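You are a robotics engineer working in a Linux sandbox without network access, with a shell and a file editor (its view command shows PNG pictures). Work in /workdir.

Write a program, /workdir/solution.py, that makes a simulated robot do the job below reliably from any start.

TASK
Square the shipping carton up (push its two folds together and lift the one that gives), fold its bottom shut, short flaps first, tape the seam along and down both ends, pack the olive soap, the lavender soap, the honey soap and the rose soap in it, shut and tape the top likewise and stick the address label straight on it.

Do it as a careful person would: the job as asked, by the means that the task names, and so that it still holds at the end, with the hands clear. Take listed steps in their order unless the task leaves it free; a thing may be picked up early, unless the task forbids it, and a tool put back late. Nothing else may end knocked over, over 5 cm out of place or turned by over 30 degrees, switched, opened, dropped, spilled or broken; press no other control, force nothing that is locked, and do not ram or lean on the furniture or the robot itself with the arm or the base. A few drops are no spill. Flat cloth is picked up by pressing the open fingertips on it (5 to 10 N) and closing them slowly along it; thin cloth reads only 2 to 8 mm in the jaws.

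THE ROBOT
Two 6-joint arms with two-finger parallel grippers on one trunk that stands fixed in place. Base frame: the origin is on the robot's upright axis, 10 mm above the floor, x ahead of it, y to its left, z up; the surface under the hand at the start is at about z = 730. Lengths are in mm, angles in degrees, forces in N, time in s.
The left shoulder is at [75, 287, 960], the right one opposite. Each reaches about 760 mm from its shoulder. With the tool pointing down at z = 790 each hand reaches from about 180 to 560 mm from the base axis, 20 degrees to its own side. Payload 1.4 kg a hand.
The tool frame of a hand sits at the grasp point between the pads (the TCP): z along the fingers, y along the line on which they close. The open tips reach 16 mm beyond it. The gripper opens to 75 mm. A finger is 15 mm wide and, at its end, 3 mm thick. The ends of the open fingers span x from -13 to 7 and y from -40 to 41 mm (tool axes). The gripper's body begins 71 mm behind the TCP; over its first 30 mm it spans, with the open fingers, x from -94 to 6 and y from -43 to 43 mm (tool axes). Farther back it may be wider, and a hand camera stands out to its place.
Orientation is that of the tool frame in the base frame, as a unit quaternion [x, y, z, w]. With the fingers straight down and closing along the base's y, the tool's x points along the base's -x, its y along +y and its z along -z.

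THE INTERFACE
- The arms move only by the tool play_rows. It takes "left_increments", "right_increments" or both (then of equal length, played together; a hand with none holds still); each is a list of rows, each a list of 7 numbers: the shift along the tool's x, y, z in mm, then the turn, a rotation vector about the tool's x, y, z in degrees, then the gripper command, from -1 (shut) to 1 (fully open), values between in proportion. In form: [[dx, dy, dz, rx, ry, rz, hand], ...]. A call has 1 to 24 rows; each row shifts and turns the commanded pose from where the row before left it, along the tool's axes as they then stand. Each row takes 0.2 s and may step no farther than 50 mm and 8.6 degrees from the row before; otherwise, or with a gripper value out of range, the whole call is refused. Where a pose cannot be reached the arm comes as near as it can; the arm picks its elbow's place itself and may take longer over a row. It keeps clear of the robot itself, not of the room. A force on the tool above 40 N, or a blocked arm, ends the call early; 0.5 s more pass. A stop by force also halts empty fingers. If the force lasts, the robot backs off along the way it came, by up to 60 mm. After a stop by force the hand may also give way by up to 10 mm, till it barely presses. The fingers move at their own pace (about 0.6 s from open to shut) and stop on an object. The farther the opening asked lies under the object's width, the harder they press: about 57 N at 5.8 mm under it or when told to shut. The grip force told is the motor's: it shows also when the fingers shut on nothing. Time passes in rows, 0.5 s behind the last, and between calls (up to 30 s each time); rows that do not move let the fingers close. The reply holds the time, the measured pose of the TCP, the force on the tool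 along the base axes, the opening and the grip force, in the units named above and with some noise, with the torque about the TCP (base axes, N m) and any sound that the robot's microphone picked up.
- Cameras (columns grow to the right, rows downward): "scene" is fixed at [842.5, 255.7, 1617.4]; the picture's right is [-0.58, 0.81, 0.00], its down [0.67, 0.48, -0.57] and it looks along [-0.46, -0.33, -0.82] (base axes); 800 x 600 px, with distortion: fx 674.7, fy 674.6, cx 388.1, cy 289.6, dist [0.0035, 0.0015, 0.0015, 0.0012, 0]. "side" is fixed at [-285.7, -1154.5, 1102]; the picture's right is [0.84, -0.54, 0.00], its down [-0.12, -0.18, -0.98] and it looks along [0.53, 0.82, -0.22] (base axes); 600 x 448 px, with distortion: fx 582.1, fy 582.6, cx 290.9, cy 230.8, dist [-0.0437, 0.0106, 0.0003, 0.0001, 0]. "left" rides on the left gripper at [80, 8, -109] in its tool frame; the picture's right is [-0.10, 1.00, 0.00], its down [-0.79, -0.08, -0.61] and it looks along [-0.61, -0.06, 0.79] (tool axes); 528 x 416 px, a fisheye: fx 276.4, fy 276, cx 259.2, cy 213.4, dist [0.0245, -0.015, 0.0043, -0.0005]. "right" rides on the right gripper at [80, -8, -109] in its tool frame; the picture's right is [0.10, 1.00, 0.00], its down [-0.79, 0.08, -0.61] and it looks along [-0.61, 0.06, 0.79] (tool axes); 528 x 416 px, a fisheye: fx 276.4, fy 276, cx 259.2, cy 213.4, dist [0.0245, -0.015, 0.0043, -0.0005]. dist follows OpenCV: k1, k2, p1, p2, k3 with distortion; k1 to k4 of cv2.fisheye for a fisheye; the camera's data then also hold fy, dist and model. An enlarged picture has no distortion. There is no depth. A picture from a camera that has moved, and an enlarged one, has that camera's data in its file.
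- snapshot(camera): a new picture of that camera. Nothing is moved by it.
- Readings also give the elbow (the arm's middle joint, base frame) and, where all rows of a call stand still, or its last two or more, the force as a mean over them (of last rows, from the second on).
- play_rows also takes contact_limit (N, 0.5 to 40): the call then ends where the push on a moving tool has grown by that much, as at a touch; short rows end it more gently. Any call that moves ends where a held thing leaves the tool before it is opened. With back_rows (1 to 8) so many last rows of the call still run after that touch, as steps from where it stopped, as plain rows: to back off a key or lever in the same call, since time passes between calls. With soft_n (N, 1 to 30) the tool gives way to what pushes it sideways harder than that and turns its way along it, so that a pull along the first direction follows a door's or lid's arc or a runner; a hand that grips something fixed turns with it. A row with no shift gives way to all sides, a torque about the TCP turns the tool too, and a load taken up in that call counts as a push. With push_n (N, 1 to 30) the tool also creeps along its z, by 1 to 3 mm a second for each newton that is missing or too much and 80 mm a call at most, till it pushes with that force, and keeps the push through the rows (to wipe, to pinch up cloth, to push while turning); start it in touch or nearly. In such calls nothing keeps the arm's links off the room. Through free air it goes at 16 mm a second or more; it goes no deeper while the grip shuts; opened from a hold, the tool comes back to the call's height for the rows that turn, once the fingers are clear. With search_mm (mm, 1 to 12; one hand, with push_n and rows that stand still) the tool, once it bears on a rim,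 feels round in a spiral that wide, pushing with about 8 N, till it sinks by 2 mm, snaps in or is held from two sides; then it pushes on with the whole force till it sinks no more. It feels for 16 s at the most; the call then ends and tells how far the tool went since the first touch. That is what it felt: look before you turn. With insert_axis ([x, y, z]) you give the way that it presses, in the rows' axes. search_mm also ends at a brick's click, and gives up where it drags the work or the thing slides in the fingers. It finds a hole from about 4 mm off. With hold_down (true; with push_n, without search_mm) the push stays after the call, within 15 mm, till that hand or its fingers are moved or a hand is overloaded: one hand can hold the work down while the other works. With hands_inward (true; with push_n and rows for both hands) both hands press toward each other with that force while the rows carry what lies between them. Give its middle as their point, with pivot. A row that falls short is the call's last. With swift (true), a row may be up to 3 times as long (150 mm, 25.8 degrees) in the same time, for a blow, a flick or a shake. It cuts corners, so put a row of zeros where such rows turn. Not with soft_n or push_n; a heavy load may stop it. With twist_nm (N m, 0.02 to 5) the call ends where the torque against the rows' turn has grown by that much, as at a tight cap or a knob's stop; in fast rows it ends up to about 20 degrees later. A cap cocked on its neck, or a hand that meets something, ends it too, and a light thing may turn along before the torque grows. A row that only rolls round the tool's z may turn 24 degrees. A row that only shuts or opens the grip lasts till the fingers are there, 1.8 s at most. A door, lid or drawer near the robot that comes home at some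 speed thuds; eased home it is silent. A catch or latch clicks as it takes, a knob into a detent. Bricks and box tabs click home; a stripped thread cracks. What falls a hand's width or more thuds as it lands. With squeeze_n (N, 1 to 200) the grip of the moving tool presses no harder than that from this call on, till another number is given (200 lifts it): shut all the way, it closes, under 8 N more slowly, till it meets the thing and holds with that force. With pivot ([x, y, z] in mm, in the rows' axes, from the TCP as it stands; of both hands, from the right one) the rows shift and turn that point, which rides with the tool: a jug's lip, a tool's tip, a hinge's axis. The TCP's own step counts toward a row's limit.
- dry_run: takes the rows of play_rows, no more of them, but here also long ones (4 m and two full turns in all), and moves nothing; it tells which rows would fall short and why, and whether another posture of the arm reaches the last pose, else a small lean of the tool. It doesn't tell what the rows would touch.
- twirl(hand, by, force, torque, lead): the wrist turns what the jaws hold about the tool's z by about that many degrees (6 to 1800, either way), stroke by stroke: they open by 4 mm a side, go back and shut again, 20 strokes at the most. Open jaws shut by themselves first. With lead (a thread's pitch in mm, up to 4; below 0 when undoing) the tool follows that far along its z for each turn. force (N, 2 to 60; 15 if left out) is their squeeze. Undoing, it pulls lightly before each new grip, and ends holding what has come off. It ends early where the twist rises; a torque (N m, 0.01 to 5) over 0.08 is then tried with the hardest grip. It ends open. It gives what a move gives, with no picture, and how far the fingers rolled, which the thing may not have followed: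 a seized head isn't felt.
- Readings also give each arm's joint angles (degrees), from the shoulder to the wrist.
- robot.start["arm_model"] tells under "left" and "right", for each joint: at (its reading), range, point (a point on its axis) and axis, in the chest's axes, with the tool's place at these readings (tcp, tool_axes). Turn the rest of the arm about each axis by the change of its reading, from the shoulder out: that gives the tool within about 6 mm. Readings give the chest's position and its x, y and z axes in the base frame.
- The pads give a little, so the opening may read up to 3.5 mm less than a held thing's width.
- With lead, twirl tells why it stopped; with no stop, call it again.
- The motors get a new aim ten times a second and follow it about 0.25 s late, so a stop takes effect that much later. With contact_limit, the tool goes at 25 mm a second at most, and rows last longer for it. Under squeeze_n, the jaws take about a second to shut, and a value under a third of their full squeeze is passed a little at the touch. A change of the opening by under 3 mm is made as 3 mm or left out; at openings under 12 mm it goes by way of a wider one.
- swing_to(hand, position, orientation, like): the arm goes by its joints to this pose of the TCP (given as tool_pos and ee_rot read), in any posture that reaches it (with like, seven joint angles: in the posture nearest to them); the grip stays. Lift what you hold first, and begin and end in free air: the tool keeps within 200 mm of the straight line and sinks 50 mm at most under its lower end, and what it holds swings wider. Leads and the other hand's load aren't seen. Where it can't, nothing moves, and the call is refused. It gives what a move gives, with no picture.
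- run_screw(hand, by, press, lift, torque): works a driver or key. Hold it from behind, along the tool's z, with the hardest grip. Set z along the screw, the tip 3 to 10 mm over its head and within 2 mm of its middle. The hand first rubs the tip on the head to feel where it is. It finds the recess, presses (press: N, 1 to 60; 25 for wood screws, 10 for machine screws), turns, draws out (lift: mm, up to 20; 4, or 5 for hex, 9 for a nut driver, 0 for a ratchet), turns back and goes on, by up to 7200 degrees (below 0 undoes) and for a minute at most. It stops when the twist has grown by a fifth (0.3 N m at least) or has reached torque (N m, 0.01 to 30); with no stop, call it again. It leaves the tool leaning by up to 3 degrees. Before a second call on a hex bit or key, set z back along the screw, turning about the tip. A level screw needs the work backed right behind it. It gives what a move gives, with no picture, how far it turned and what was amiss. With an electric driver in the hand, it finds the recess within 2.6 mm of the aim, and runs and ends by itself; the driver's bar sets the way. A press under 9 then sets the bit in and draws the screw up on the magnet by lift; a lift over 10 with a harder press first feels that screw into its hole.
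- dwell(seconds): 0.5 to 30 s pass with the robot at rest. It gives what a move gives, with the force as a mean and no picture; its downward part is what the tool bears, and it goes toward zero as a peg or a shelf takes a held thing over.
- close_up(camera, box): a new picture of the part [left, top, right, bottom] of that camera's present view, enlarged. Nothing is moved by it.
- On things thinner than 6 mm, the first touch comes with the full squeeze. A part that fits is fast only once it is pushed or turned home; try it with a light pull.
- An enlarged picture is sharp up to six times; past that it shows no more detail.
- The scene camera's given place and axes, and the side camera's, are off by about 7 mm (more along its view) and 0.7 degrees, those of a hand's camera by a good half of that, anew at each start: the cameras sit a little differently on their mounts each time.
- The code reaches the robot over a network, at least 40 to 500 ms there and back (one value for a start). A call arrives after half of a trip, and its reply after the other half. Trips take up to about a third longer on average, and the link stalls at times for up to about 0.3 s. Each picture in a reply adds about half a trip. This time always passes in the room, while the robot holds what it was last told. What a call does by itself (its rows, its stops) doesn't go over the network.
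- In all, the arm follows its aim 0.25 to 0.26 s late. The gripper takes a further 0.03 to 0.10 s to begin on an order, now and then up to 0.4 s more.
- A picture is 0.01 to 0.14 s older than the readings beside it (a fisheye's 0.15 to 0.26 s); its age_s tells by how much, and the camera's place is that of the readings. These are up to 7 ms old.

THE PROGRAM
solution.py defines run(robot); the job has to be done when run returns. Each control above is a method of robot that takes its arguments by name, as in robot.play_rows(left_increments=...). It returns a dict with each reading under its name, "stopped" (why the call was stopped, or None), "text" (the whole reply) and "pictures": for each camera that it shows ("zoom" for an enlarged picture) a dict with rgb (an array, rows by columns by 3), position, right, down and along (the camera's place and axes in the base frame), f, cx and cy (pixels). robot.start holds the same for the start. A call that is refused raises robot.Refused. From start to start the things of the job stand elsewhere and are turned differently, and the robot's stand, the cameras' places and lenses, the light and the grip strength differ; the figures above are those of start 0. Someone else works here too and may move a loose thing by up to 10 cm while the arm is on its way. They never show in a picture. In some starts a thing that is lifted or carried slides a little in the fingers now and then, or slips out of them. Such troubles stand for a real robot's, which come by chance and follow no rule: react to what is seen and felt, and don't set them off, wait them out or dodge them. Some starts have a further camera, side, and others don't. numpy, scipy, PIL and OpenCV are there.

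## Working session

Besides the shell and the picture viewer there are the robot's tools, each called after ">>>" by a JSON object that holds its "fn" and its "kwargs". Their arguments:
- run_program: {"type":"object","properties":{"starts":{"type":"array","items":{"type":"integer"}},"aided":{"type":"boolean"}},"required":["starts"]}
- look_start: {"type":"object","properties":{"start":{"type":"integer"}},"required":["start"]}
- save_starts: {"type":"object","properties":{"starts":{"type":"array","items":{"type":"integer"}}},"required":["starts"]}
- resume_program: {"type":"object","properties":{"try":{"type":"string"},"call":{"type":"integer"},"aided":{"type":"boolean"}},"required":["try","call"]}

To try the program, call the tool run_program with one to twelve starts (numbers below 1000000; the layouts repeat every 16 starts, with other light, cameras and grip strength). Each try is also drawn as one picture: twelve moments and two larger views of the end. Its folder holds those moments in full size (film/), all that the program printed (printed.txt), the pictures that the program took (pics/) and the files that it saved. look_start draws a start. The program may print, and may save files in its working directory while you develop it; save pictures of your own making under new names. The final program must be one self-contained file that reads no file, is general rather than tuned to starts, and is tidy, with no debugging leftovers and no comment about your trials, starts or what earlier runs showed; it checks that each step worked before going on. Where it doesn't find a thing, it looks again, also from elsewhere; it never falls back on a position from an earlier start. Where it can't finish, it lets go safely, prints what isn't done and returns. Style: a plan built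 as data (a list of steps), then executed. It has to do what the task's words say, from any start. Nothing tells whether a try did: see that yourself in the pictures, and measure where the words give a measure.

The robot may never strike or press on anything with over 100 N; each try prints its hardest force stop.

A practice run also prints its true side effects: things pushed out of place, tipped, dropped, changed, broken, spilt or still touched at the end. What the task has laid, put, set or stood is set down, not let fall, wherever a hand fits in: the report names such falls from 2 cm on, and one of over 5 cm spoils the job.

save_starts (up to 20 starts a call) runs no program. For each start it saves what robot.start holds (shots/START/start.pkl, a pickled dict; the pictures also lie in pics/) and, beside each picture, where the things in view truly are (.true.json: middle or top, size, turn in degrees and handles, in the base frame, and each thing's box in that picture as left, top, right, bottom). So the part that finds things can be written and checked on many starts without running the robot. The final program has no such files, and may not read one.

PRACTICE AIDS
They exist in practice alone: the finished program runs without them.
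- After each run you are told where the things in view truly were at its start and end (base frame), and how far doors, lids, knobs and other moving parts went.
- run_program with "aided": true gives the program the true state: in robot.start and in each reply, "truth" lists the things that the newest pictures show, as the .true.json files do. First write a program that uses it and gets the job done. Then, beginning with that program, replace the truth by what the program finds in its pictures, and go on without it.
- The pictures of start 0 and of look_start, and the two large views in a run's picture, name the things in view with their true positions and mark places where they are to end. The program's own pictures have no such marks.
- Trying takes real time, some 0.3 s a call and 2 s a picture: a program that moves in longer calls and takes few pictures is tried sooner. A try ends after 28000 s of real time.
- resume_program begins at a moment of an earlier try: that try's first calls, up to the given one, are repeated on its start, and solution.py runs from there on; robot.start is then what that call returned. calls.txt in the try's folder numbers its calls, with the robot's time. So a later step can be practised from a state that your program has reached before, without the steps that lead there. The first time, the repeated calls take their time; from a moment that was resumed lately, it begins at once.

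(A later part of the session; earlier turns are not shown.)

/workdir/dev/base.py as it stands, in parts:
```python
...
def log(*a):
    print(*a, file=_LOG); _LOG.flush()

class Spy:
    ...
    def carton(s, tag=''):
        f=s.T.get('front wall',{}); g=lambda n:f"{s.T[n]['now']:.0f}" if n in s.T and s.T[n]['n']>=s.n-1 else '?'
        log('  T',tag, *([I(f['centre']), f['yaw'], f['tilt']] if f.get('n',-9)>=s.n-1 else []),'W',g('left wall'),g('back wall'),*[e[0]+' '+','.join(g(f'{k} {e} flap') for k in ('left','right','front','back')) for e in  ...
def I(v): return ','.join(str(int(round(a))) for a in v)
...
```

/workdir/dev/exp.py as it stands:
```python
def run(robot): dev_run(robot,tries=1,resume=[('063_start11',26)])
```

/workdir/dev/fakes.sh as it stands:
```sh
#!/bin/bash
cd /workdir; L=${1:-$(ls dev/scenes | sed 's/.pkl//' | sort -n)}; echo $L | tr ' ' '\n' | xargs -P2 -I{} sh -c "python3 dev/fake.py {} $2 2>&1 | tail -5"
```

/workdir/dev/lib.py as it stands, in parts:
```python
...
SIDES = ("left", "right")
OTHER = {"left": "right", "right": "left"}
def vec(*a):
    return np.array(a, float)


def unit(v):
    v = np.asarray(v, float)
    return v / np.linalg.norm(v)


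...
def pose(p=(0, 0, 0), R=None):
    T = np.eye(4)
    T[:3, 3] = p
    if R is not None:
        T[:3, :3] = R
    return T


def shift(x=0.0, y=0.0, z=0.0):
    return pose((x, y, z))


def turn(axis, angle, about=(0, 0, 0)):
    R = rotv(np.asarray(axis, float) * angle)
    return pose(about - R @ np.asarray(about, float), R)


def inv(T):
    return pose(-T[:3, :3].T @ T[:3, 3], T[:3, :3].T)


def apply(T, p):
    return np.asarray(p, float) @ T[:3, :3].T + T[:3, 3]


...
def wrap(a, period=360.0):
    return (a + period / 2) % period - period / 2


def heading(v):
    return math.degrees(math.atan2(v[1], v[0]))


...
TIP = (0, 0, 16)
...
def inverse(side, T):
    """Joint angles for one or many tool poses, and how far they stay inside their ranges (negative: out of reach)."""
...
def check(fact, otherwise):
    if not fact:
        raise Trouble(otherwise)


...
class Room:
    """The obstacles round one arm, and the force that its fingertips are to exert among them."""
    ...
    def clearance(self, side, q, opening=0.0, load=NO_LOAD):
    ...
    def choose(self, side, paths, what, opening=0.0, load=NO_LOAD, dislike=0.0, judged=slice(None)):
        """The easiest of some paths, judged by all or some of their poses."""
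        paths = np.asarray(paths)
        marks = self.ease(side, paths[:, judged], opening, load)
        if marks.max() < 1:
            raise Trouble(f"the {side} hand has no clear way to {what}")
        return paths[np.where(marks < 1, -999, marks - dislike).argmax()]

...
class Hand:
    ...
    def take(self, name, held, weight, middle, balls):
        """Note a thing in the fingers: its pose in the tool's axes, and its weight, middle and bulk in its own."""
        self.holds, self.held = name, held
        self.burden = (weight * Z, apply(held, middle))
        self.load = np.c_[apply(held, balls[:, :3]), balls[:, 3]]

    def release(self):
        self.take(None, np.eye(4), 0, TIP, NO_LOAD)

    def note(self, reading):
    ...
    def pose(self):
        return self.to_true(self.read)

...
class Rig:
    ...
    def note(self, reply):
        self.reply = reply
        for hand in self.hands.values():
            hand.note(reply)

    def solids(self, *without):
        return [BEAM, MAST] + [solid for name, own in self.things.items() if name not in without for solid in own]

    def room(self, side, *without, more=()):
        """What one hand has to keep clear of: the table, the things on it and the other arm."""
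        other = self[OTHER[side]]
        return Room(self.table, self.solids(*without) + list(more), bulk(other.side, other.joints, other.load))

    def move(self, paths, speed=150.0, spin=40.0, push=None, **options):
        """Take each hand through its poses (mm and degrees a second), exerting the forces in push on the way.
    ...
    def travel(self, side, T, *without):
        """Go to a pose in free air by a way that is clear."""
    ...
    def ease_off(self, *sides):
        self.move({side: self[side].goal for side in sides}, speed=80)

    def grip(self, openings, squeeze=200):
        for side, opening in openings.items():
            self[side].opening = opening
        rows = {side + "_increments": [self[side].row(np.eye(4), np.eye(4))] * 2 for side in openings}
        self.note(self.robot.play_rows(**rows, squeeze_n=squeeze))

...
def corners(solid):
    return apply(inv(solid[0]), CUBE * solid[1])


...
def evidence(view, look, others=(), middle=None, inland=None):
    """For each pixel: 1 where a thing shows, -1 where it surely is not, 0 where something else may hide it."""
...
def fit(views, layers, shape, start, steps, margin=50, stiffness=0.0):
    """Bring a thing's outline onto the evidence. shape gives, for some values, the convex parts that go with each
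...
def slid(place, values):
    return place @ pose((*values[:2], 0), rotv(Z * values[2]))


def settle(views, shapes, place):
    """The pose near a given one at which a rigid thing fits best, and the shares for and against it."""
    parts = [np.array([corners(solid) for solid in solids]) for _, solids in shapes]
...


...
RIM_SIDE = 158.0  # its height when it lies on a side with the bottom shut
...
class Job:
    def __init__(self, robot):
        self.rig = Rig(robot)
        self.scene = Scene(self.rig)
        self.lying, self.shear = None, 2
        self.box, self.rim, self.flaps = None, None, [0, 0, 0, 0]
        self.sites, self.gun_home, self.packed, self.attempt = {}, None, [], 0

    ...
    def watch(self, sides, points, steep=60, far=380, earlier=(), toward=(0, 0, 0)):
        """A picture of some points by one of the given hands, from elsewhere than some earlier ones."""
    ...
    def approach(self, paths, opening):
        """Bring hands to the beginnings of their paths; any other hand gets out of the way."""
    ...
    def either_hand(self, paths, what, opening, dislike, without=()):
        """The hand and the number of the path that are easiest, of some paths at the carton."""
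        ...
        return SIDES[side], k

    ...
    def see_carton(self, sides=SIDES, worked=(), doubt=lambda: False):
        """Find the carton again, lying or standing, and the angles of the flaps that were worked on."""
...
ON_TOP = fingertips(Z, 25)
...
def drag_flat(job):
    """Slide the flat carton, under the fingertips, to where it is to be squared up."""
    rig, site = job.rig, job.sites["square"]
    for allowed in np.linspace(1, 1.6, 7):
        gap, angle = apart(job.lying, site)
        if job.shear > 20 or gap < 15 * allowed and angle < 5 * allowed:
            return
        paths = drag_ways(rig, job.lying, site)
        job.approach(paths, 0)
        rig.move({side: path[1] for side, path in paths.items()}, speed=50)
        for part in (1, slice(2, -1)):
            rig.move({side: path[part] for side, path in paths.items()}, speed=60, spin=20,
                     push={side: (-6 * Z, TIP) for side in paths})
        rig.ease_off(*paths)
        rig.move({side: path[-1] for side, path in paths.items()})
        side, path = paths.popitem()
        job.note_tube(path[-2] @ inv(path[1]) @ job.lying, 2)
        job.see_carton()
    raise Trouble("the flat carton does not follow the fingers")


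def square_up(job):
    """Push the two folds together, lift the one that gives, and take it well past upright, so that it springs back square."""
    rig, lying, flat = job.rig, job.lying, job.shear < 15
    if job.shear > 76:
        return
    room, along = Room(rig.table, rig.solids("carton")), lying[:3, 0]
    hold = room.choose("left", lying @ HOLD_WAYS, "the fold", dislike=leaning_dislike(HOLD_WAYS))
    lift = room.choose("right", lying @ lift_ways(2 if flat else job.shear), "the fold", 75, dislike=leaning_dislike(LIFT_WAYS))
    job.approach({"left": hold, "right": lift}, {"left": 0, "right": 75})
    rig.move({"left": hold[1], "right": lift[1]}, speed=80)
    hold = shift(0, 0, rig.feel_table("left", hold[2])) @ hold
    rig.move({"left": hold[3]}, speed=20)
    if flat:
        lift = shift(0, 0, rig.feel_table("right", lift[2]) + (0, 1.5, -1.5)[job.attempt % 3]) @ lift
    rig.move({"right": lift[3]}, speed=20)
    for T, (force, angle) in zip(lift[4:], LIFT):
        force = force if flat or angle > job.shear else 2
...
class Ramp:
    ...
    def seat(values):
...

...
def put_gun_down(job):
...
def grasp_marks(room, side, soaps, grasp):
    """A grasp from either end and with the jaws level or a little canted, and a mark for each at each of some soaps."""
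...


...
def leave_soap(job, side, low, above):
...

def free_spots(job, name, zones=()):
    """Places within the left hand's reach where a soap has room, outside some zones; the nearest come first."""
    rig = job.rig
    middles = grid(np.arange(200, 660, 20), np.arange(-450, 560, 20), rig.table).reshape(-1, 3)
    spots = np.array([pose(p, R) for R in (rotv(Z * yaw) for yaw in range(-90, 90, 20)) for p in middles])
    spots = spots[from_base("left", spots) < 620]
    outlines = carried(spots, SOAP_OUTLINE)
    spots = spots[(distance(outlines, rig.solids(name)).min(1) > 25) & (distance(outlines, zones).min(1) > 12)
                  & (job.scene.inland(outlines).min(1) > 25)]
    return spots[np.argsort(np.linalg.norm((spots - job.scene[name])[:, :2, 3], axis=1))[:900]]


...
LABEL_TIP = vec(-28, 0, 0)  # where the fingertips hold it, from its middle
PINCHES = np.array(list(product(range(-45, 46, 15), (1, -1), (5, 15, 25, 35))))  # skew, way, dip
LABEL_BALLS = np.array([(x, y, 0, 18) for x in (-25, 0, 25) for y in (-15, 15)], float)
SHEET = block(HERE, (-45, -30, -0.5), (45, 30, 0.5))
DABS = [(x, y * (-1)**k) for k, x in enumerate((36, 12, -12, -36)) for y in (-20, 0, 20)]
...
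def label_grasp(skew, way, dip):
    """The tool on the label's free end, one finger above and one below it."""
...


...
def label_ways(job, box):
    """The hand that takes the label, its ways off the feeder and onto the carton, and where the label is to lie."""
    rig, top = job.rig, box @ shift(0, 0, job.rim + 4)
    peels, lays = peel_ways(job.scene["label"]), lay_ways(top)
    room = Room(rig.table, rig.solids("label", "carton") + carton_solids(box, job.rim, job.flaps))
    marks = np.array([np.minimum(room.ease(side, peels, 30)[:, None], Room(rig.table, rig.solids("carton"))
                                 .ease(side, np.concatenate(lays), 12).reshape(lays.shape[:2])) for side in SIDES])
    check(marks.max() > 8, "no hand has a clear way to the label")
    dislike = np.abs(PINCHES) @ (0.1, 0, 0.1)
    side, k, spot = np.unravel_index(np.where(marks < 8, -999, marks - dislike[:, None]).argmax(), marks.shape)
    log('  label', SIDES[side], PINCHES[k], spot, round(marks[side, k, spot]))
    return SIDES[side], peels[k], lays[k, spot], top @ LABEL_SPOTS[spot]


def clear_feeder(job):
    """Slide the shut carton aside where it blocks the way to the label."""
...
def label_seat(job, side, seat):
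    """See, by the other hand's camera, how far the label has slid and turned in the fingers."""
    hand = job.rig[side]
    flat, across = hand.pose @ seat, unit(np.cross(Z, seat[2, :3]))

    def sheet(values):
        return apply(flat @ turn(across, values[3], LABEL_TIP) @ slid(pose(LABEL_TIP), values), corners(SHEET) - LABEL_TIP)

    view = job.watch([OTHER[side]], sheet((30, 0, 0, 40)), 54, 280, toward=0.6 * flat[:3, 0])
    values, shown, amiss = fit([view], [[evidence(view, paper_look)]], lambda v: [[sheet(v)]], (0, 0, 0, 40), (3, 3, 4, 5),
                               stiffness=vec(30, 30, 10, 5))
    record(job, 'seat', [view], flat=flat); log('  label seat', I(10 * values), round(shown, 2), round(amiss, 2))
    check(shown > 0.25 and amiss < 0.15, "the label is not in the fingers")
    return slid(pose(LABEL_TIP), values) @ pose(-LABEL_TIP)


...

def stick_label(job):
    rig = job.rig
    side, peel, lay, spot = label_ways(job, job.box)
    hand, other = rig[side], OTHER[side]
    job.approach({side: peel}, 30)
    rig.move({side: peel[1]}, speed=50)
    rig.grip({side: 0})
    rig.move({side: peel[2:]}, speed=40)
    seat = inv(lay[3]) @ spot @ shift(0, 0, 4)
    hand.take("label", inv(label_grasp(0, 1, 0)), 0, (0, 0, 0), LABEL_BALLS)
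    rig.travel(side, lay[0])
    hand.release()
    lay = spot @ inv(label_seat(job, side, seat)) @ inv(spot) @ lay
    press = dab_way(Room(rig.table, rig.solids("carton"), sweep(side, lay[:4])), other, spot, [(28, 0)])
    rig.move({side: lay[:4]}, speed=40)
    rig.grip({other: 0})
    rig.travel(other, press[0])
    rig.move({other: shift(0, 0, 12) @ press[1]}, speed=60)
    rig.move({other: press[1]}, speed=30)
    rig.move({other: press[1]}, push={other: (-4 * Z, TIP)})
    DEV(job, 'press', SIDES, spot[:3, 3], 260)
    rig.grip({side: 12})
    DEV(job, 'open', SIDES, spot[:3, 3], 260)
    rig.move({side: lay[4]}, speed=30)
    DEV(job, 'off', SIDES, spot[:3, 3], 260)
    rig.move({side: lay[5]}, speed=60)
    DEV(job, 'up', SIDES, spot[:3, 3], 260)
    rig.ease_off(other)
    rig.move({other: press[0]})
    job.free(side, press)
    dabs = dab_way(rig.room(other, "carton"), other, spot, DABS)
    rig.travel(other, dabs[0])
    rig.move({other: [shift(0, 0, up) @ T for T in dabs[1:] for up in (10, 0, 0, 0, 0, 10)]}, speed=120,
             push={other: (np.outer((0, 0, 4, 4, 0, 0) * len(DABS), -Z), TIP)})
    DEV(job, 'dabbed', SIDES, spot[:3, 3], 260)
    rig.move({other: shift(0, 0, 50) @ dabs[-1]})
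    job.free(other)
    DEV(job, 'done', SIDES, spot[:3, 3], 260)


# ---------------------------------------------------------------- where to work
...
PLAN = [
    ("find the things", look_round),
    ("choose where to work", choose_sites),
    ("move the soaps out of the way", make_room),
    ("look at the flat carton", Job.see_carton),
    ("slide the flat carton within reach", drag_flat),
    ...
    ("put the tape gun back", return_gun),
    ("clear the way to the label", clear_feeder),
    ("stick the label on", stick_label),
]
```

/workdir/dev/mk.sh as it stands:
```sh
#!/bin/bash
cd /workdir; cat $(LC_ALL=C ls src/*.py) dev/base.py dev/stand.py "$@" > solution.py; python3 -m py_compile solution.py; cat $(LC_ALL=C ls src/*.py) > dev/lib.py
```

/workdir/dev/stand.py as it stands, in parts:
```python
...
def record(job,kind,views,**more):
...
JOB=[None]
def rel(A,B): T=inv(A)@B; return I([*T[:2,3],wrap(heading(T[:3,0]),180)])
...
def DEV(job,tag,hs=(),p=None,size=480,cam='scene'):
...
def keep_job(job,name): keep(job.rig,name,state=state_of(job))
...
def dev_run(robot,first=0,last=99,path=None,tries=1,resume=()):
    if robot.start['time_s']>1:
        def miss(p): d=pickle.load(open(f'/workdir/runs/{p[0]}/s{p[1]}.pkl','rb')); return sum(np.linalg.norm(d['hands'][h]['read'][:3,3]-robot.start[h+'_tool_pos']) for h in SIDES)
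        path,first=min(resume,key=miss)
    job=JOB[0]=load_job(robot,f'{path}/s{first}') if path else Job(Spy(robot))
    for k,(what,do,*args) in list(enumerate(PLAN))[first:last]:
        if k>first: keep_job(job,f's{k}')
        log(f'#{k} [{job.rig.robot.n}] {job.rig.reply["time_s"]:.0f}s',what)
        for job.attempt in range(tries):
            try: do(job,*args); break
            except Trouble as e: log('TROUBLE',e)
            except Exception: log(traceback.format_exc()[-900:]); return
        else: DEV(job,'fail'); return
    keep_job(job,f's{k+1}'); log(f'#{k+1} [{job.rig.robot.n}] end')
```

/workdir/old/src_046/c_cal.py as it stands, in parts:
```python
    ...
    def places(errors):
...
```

```bash
cd /workdir && cat > /tmp/e.py <<'EOF'
import sys; sys.path.insert(0,'dev'); from ed import *
sub('j_label','stiffness=vec(30, 30, 10, 5)','stiffness=vec(3, 3, 20, 1)')
fn('j_label','dab_way','''def dab_ways(spot, places):
    """A fingertip's poses over the label and at some places on it, for many attitudes of the hand."""
    return spot @ np.array([shift(*places[0], 50)] + [shift(x, y) for x, y in places]) @ DABBING[:, None]


def pin_label(job, side, spot):
    """Hold the laid end of the label down; tells the pose from which the hand came."""
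    rig = job.rig
    over, on = rig.room(side, "carton").choose(side, dab_ways(spot, [(28, 0)]), "the label", dislike=30 * DABBING[:, 2, 2])
    rig.grip({side: 0})
    rig.travel(side, over)
    rig.move({side: on}, speed=40)
    rig.move({side: on}, push={side: (-4 * Z, TIP)})
    return over
''')
fn('j_label','stick_label','''def stick_label(job):
    """Peel the label off the feeder, lay it on the carton and draw the fingers out from under it."""
    if job.label is not None:
        return
    rig = job.rig
    clear_feeder(job)
    side, peel, lay, spot = label_ways(job, job.box)
    hand, other = rig[side], OTHER[side]
    job.approach({side: peel}, 30)
    rig.move({side: peel[1]}, speed=50)
    rig.grip({side: 0})
    DEV(job, 'shut', [side], peel[1][:3, 3], 260)
    rig.move({side: peel[2:]}, speed=40)
    hand.take("label", inv(label_grasp(0, 1, 0)), 0, (0, 0, 0), LABEL_BALLS)
    rig.travel(side, lay[0])
    hand.release()
    lay = spot @ inv(label_seat(job, side, inv(lay[3]) @ spot @ shift(0, 0, 4))) @ inv(spot) @ lay
    rig.move({side: lay[:4]}, speed=40)
    job.label, away = spot, {side: lay[5]}
    with suppress(Trouble):
        away[other] = pin_label(job, other, spot)
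    DEV(job, 'laid', (), spot[:3, 3], 260)
    rig.grip({side: 12})
    rig.move({side: lay[4]}, speed=30)
    rig.ease_off(*SIDES)
    rig.move(away, speed=60)


def see_label(job):
    """Find the label on the carton."""
    view = job.watch(SIDES, apply(job.label, corners(SHEET)), 70, 280)
    job.label, shown, _ = settle([view], [([evidence(view, paper_look)], [SHEET])], job.label)
    record(job, 'stuck', [view]); log('  stuck', rel(job.box, job.label), round(shown, 2))
    check(shown > 0.6, "the label is not on the carton")


def smooth_label(job):
    rig = job.rig
    see_label(job)
    ways = dab_ways(job.label, DABS)
    side, k = job.either_hand(ways[:, (0, 1, -1)], "the label", 0, 30 * DABBING[:, 2, 2])
    job.approach({side: ways[k]}, 0)
    rig.move({side: [shift(0, 0, up) @ T for T in ways[k, 1:] for up in (10, 0, 0, 0, 0, 10)]}, speed=120,
             push={side: (np.outer((0, 0, 4, 4, 0, 0) * len(DABS), -Z), TIP)})
    rig.move({side: shift(0, 0, 50) @ ways[k, -1]})
    see_label(job)
    check(abs(wrap(heading((inv(job.box) @ job.label)[:, 0]), 180)) < 8, "the label is not straight")
''')
sub('j_label','DABS =','DABBING = ON_TOP[::3]\nDABS =')
sub('j_label','''    job.see_carton()
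    label_ways(job, job.box)
''','''    job.see_carton()
''')
sub('e_job','self.sites, self.gun_home, self.packed, self.attempt = {}, None, [], 0','self.sites, self.gun_home, self.packed, self.label, self.attempt = {}, None, [], None, 0')
sub('z_plan','''    ("clear the way to the label", clear_feeder),
    ("stick the label on", stick_label),
]
''','''    ("stick the label on", stick_label),
    ("smooth the label down", smooth_label),
]
TRIES = 4


def withdraw(job, side):
    """Stop pressing or pinching, and draw a hand back from whatever it is near."""
    rig, hand = job.rig, job.rig[side]
    if hand.holds and hand.width < 15:
        job.scene.note(hand.holds, job.scene[hand.holds])
        hand.release()
    rig.ease_off(side)
    if not hand.holds and hand.opening < hand.width - 1:
        rig.grip({side: min(hand.width + 25, 75)})
    if Room(rig.table, rig.solids()).clearance(side, inverse(side, hand.pose)[0], hand.width, hand.load) < 20:
        rig.move({side: [shift(0, 0, up) @ hand.goal @ shift(0, 0, -30) for up in (10, 70)]}, speed=60)


def put_down(job, side):
    if job.rig[side].holds == "gun":
        put_gun_down(job)
    elif job.rig[side].holds:
        put_soap_back(job, side)


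def let_go(job):
    """Leave everything standing by itself, with both hands up and away."""
    sides = sorted(SIDES, key=lambda side: bool(job.rig[side].holds))
    for do, side in [(withdraw, side) for side in sides] + [(do, side) for side in sides for do in (put_down, Job.free)]:
        with suppress(Trouble, job.rig.robot.Refused):
            do(job, side)


def carry_out(job, what, do, *arguments):
    """Try a step until it has worked, looking afresh after each mishap; tells whether it has."""
    for job.attempt in range(TRIES):
        try:
            if job.attempt and job.lying is not None:
                job.see_carton(worked=[0, 1, 2, 3] * (job.rim != RIM_SIDE))
            do(job, *arguments)
            return True
        except Exception as mishap:
            print(f"Could not {what}: {mishap}")
            DEV_MISHAP(job, mishap)
            let_go(job)
    return False


def run(robot):
    job = Job(robot)
    for k, planned in enumerate(PLAN):
        if not carry_out(job, *planned):
            print("Not done:", "; ".join(what for what, *_ in PLAN[k:]))
            return
    let_go(job)
    print("The carton is packed, taped and labelled.")
''')
sub('i_soap','''def free_spots(''','''def put_soap_back(job, side):
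    rig, name = job.rig, job.rig[side].holds
    grasps, marks = grasp_marks(Room(rig.table, rig.solids(name)), side, job.scene[name], inv(rig[side].held))
    leave_soap(job, side, shift(0, 0, 1.5) @ job.scene[name] @ grasps[marks.argmax()], 50)
    job.scene.note(name, job.scene[name])


def free_spots(''')
sub('eb_square','''    rig, lying, flat = job.rig, job.lying, job.shear < 15
    if job.shear > 76:
        return
''','''    if job.shear > 76:
        return
    if job.attempt:
        drag_flat(job)
    rig, lying, flat = job.rig, job.lying, job.shear < 15
''')
sub('dev/stand.py','''        for job.attempt in range(tries):
            try: do(job,*args); break
            except Trouble as e: log('TROUBLE',e)
            except Exception: log(traceback.format_exc()[-900:]); return
        else: DEV(job,'fail'); return
    keep_job(job,f's{k+1}'); log(f'#{k+1} [{job.rig.robot.n}] end')''','''        if not carry_out(job,what,do,*args): log('GAVE UP'); return
    if k+1==len(PLAN): let_go(job); DEV(job,'done',(),None,400)
    keep_job(job,f's{k+1}'); log(f'#{k+1} [{job.rig.robot.n}] end')
def DEV_MISHAP(job,e):
    log(f'TROUBLE [{job.rig.robot.n}]',str(e)[:110] if isinstance(e,Trouble) else traceback.format_exc()[-900:],'@'+'>'.join(f'{x.name}' for x in traceback.extract_tb(e.__traceback__)[1:-1])); DEV(job,'fail')''')
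sub('dev/stand.py','''    job=JOB[0]=load_job''','''    global TRIES; TRIES=tries
    job=JOB[0]=load_job''')
EOF
python3 /tmp/e.py; cat > dev/fake_more.py <<'EOF'
def _seat(job,side,seat):
    job.watch([S.OTHER[side]],S.apply(job.rig[side].pose@seat,S.corners(S.SHEET)+(20,0,-30)),54,280); return S.HERE
S.label_seat=_seat
S.see_label=lambda job:job.watch(S.SIDES,S.apply(job.label,S.corners(S.SHEET)),70,280)
_pin=S.pin_label
def pin(*a):
    try: return _pin(*a)
    except S.Trouble as e: S.log('site NOPIN',e); raise
S.pin_label=pin
EOF
echo "def run(robot): dev_run(robot,tries=3,resume=[('063_start11',25)])" > dev/exp.py; dev/mk.sh dev/exp.py; SHOW="label,site NOPIN" dev/fakes.sh
```

```text
L1 robot 1033s cpu 36s label left [ 0 -1 35] 0 22|label left [ 0 -1 35] 0 22
L0 robot 932s cpu 37s label left [ 0 -1 25] 0 22|label left [ 0 -1 25] 0 22
L3 robot 987s cpu 33s label left [-15  -1  25] 0 23|label left [-15  -1  25] 0 23
L2 robot 967s cpu 35s label left [-15   1  25] 0 22|label left [-15   1  25] 0 22
L4 robot 919s cpu 33s label left [ 0  1 35] 1 23|label left [ 0  1 35] 1 23
L5 robot 1062s cpu 38s label right [ 0  1 25] 4 22|label right [ 0  1 25] 4 22|label right [ 0  1 25] 4 22|label right [ 0  1 25] 4 22|label right [15 -1 35] 0 22|label right [15 -1 35] 0 23|label right [15 -1 35] 0 21|label right [15 -1 35] 2 23|label right [15 -1 35] 2 21|label right [15 -1 35] 0 22|FAIL #25 stick the label on: no camera gets a good view @stick_label>_seat>watch><lambda>>check
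L6 robot 980s cpu 31s label left [-30  -1  35] 0 22|label left [-30  -1  35] 0 22
L7 robot 948s cpu 34s label left [ 0  1 25] 1 23|label left [ 0  1 25] 1 23
L8 robot 954s cpu 32s label left [-30  -1  25] 0 22|label left [-30  -1  25] 0 22
L9 robot 943s cpu 32s label left [ 0  1 25] 0 22|label left [ 0  1 25] 0 22
L10 robot 921s cpu 34s label left [ 0 -1 25] 0 22|label left [ 0 -1 25] 0 22
L11 robot 886s cpu 30s label left [ 0 -1 15] 0 23|label left [ 0 -1 15] 0 23
L12 robot 943s cpu 37s label left [-15  -1  35] 0 22|label left [-15  -1  35] 0 22
L13 robot 911s cpu 36s label right [ 0 -1 35] 2 23|label right [ 0 -1 35] 2 23|label right [ 0 -1 35] 2 23|label right [ 0 -1 25] 2 22|label right [ 0 -1 35] 2 23|label left [-15   1  15] 2 22|label right [ 0 -1 35] 2 23|label right [ 0 -1 35] 2 23|label right [ 0 -1 35] 2 22|label right [ 0 -1 35] 2 23|FAIL #25 stick the label on: no camera gets a good view @stick_label>_seat>watch><lambda>>check
L14 robot 949s cpu 32s label left [ 0 -1 25] 0 23|label left [ 0 -1 25] 0 23
L15 robot 911s cpu 35s label left [-15   1   5] 0 21|label left [-15   1   5] 0 22|label right [ 0 -1 35] 2 23|label left [-15   1   5] 1 23|label right [ 0 -1 25] 2 22|label right [ 0 -1 25] 2 22|label right [ 0 -1 25] 2 21|label right [ 0 -1 25] 2 21|label right [15 -1 35] 0 23|label right [ 0 -1 25] 2 22|FAIL #25 stick the label on: no camera gets a good view @stick_label>_seat>watch><lambda>>check
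```

```bash
cd /workdir && cat > /tmp/e.py <<'EOF'
import sys; sys.path.insert(0,'dev'); from ed import *
sub('j_label','''    hand.take("label", inv(label_grasp(0, 1, 0)), 0, (0, 0, 0), LABEL_BALLS)
    rig.travel(side, lay[0])
    hand.release()
    lay = spot @ inv(label_seat(job, side, inv(lay[3]) @ spot @ shift(0, 0, 4))) @ inv(spot) @ lay
    rig.move({side: lay[:4]}, speed=40)
''','''    lay = spot @ inv(label_slip(job, side, inv(peel[1]) @ job.scene["label"] @ shift(0, 0, 75))) @ inv(spot) @ lay
    hand.take(None, inv(label_grasp(0, 1, 0)), 0, (0, 0, 0), LABEL_BALLS)
    rig.travel(side, lay[0])
    hand.release()
    rig.move({side: lay[1:4]}, speed=40)
''')
fn('j_label','label_seat','''def label_slip(job, side, seat):
    """See, by the other hand's camera, how far the label has slid and turned in the fingers."""
    flat, across = job.rig[side].pose @ seat, unit(np.cross(Z, seat[2, :3]))
    droop = 4 - math.degrees(math.asin(seat[2, 2]))

    def sheet(values):
        return apply(flat @ turn(across, values[3], LABEL_TIP) @ slid(pose(LABEL_TIP), values), corners(SHEET) - LABEL_TIP)

    view = job.watch([OTHER[side]], sheet((30, 0, 0, droop)), 66, 280, toward=0.5 * flat[:3, 0])
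    values, shown, amiss = fit([view], [[evidence(view, paper_look)]], lambda v: [[sheet(v)]], (0, 0, 0, droop), (3, 3, 4, 5),
                               stiffness=vec(3, 3, 20, 1))
    record(job, 'seat', [view], flat=flat, across=across, got=values); log('  label slip', I(values), round(droop), round(shown, 2), round(amiss, 2))
    check(shown > 0.25 and amiss < 0.15, "the label is not in the fingers")
    return slid(pose(LABEL_TIP), values) @ pose(-LABEL_TIP)
''')
sub('dev/fake_more.py','S.label_seat=_seat','S.label_slip=_seat')
sub('j_label','''    log('  label', SIDES[side], PINCHES[k], spot, round(marks[side, k, spot]))
''','''    if box is job.box: log('  label', SIDES[side], PINCHES[k], spot, round(marks[side, k, spot]))
''')
EOF
python3 /tmp/e.py; dev/mk.sh dev/exp.py; SHOW="label,site NOPIN" dev/fakes.sh "5 13 15 6"
```

```text
L5 robot 1111s cpu 36s label right [15 -1 35] 0 22|NOPIN the left hand has no clear way to the label
L13 robot 961s cpu 36s label right [ 0 -1 35] 2 23|NOPIN the left hand has no clear way to the label
L6 robot 978s cpu 31s label left [-30  -1  35] 0 22|label left [-30  -1  35] 0 22
L15 robot 964s cpu 36s label right [ 0 -1 25] 2 22|NOPIN the left hand has no clear way to the label
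```

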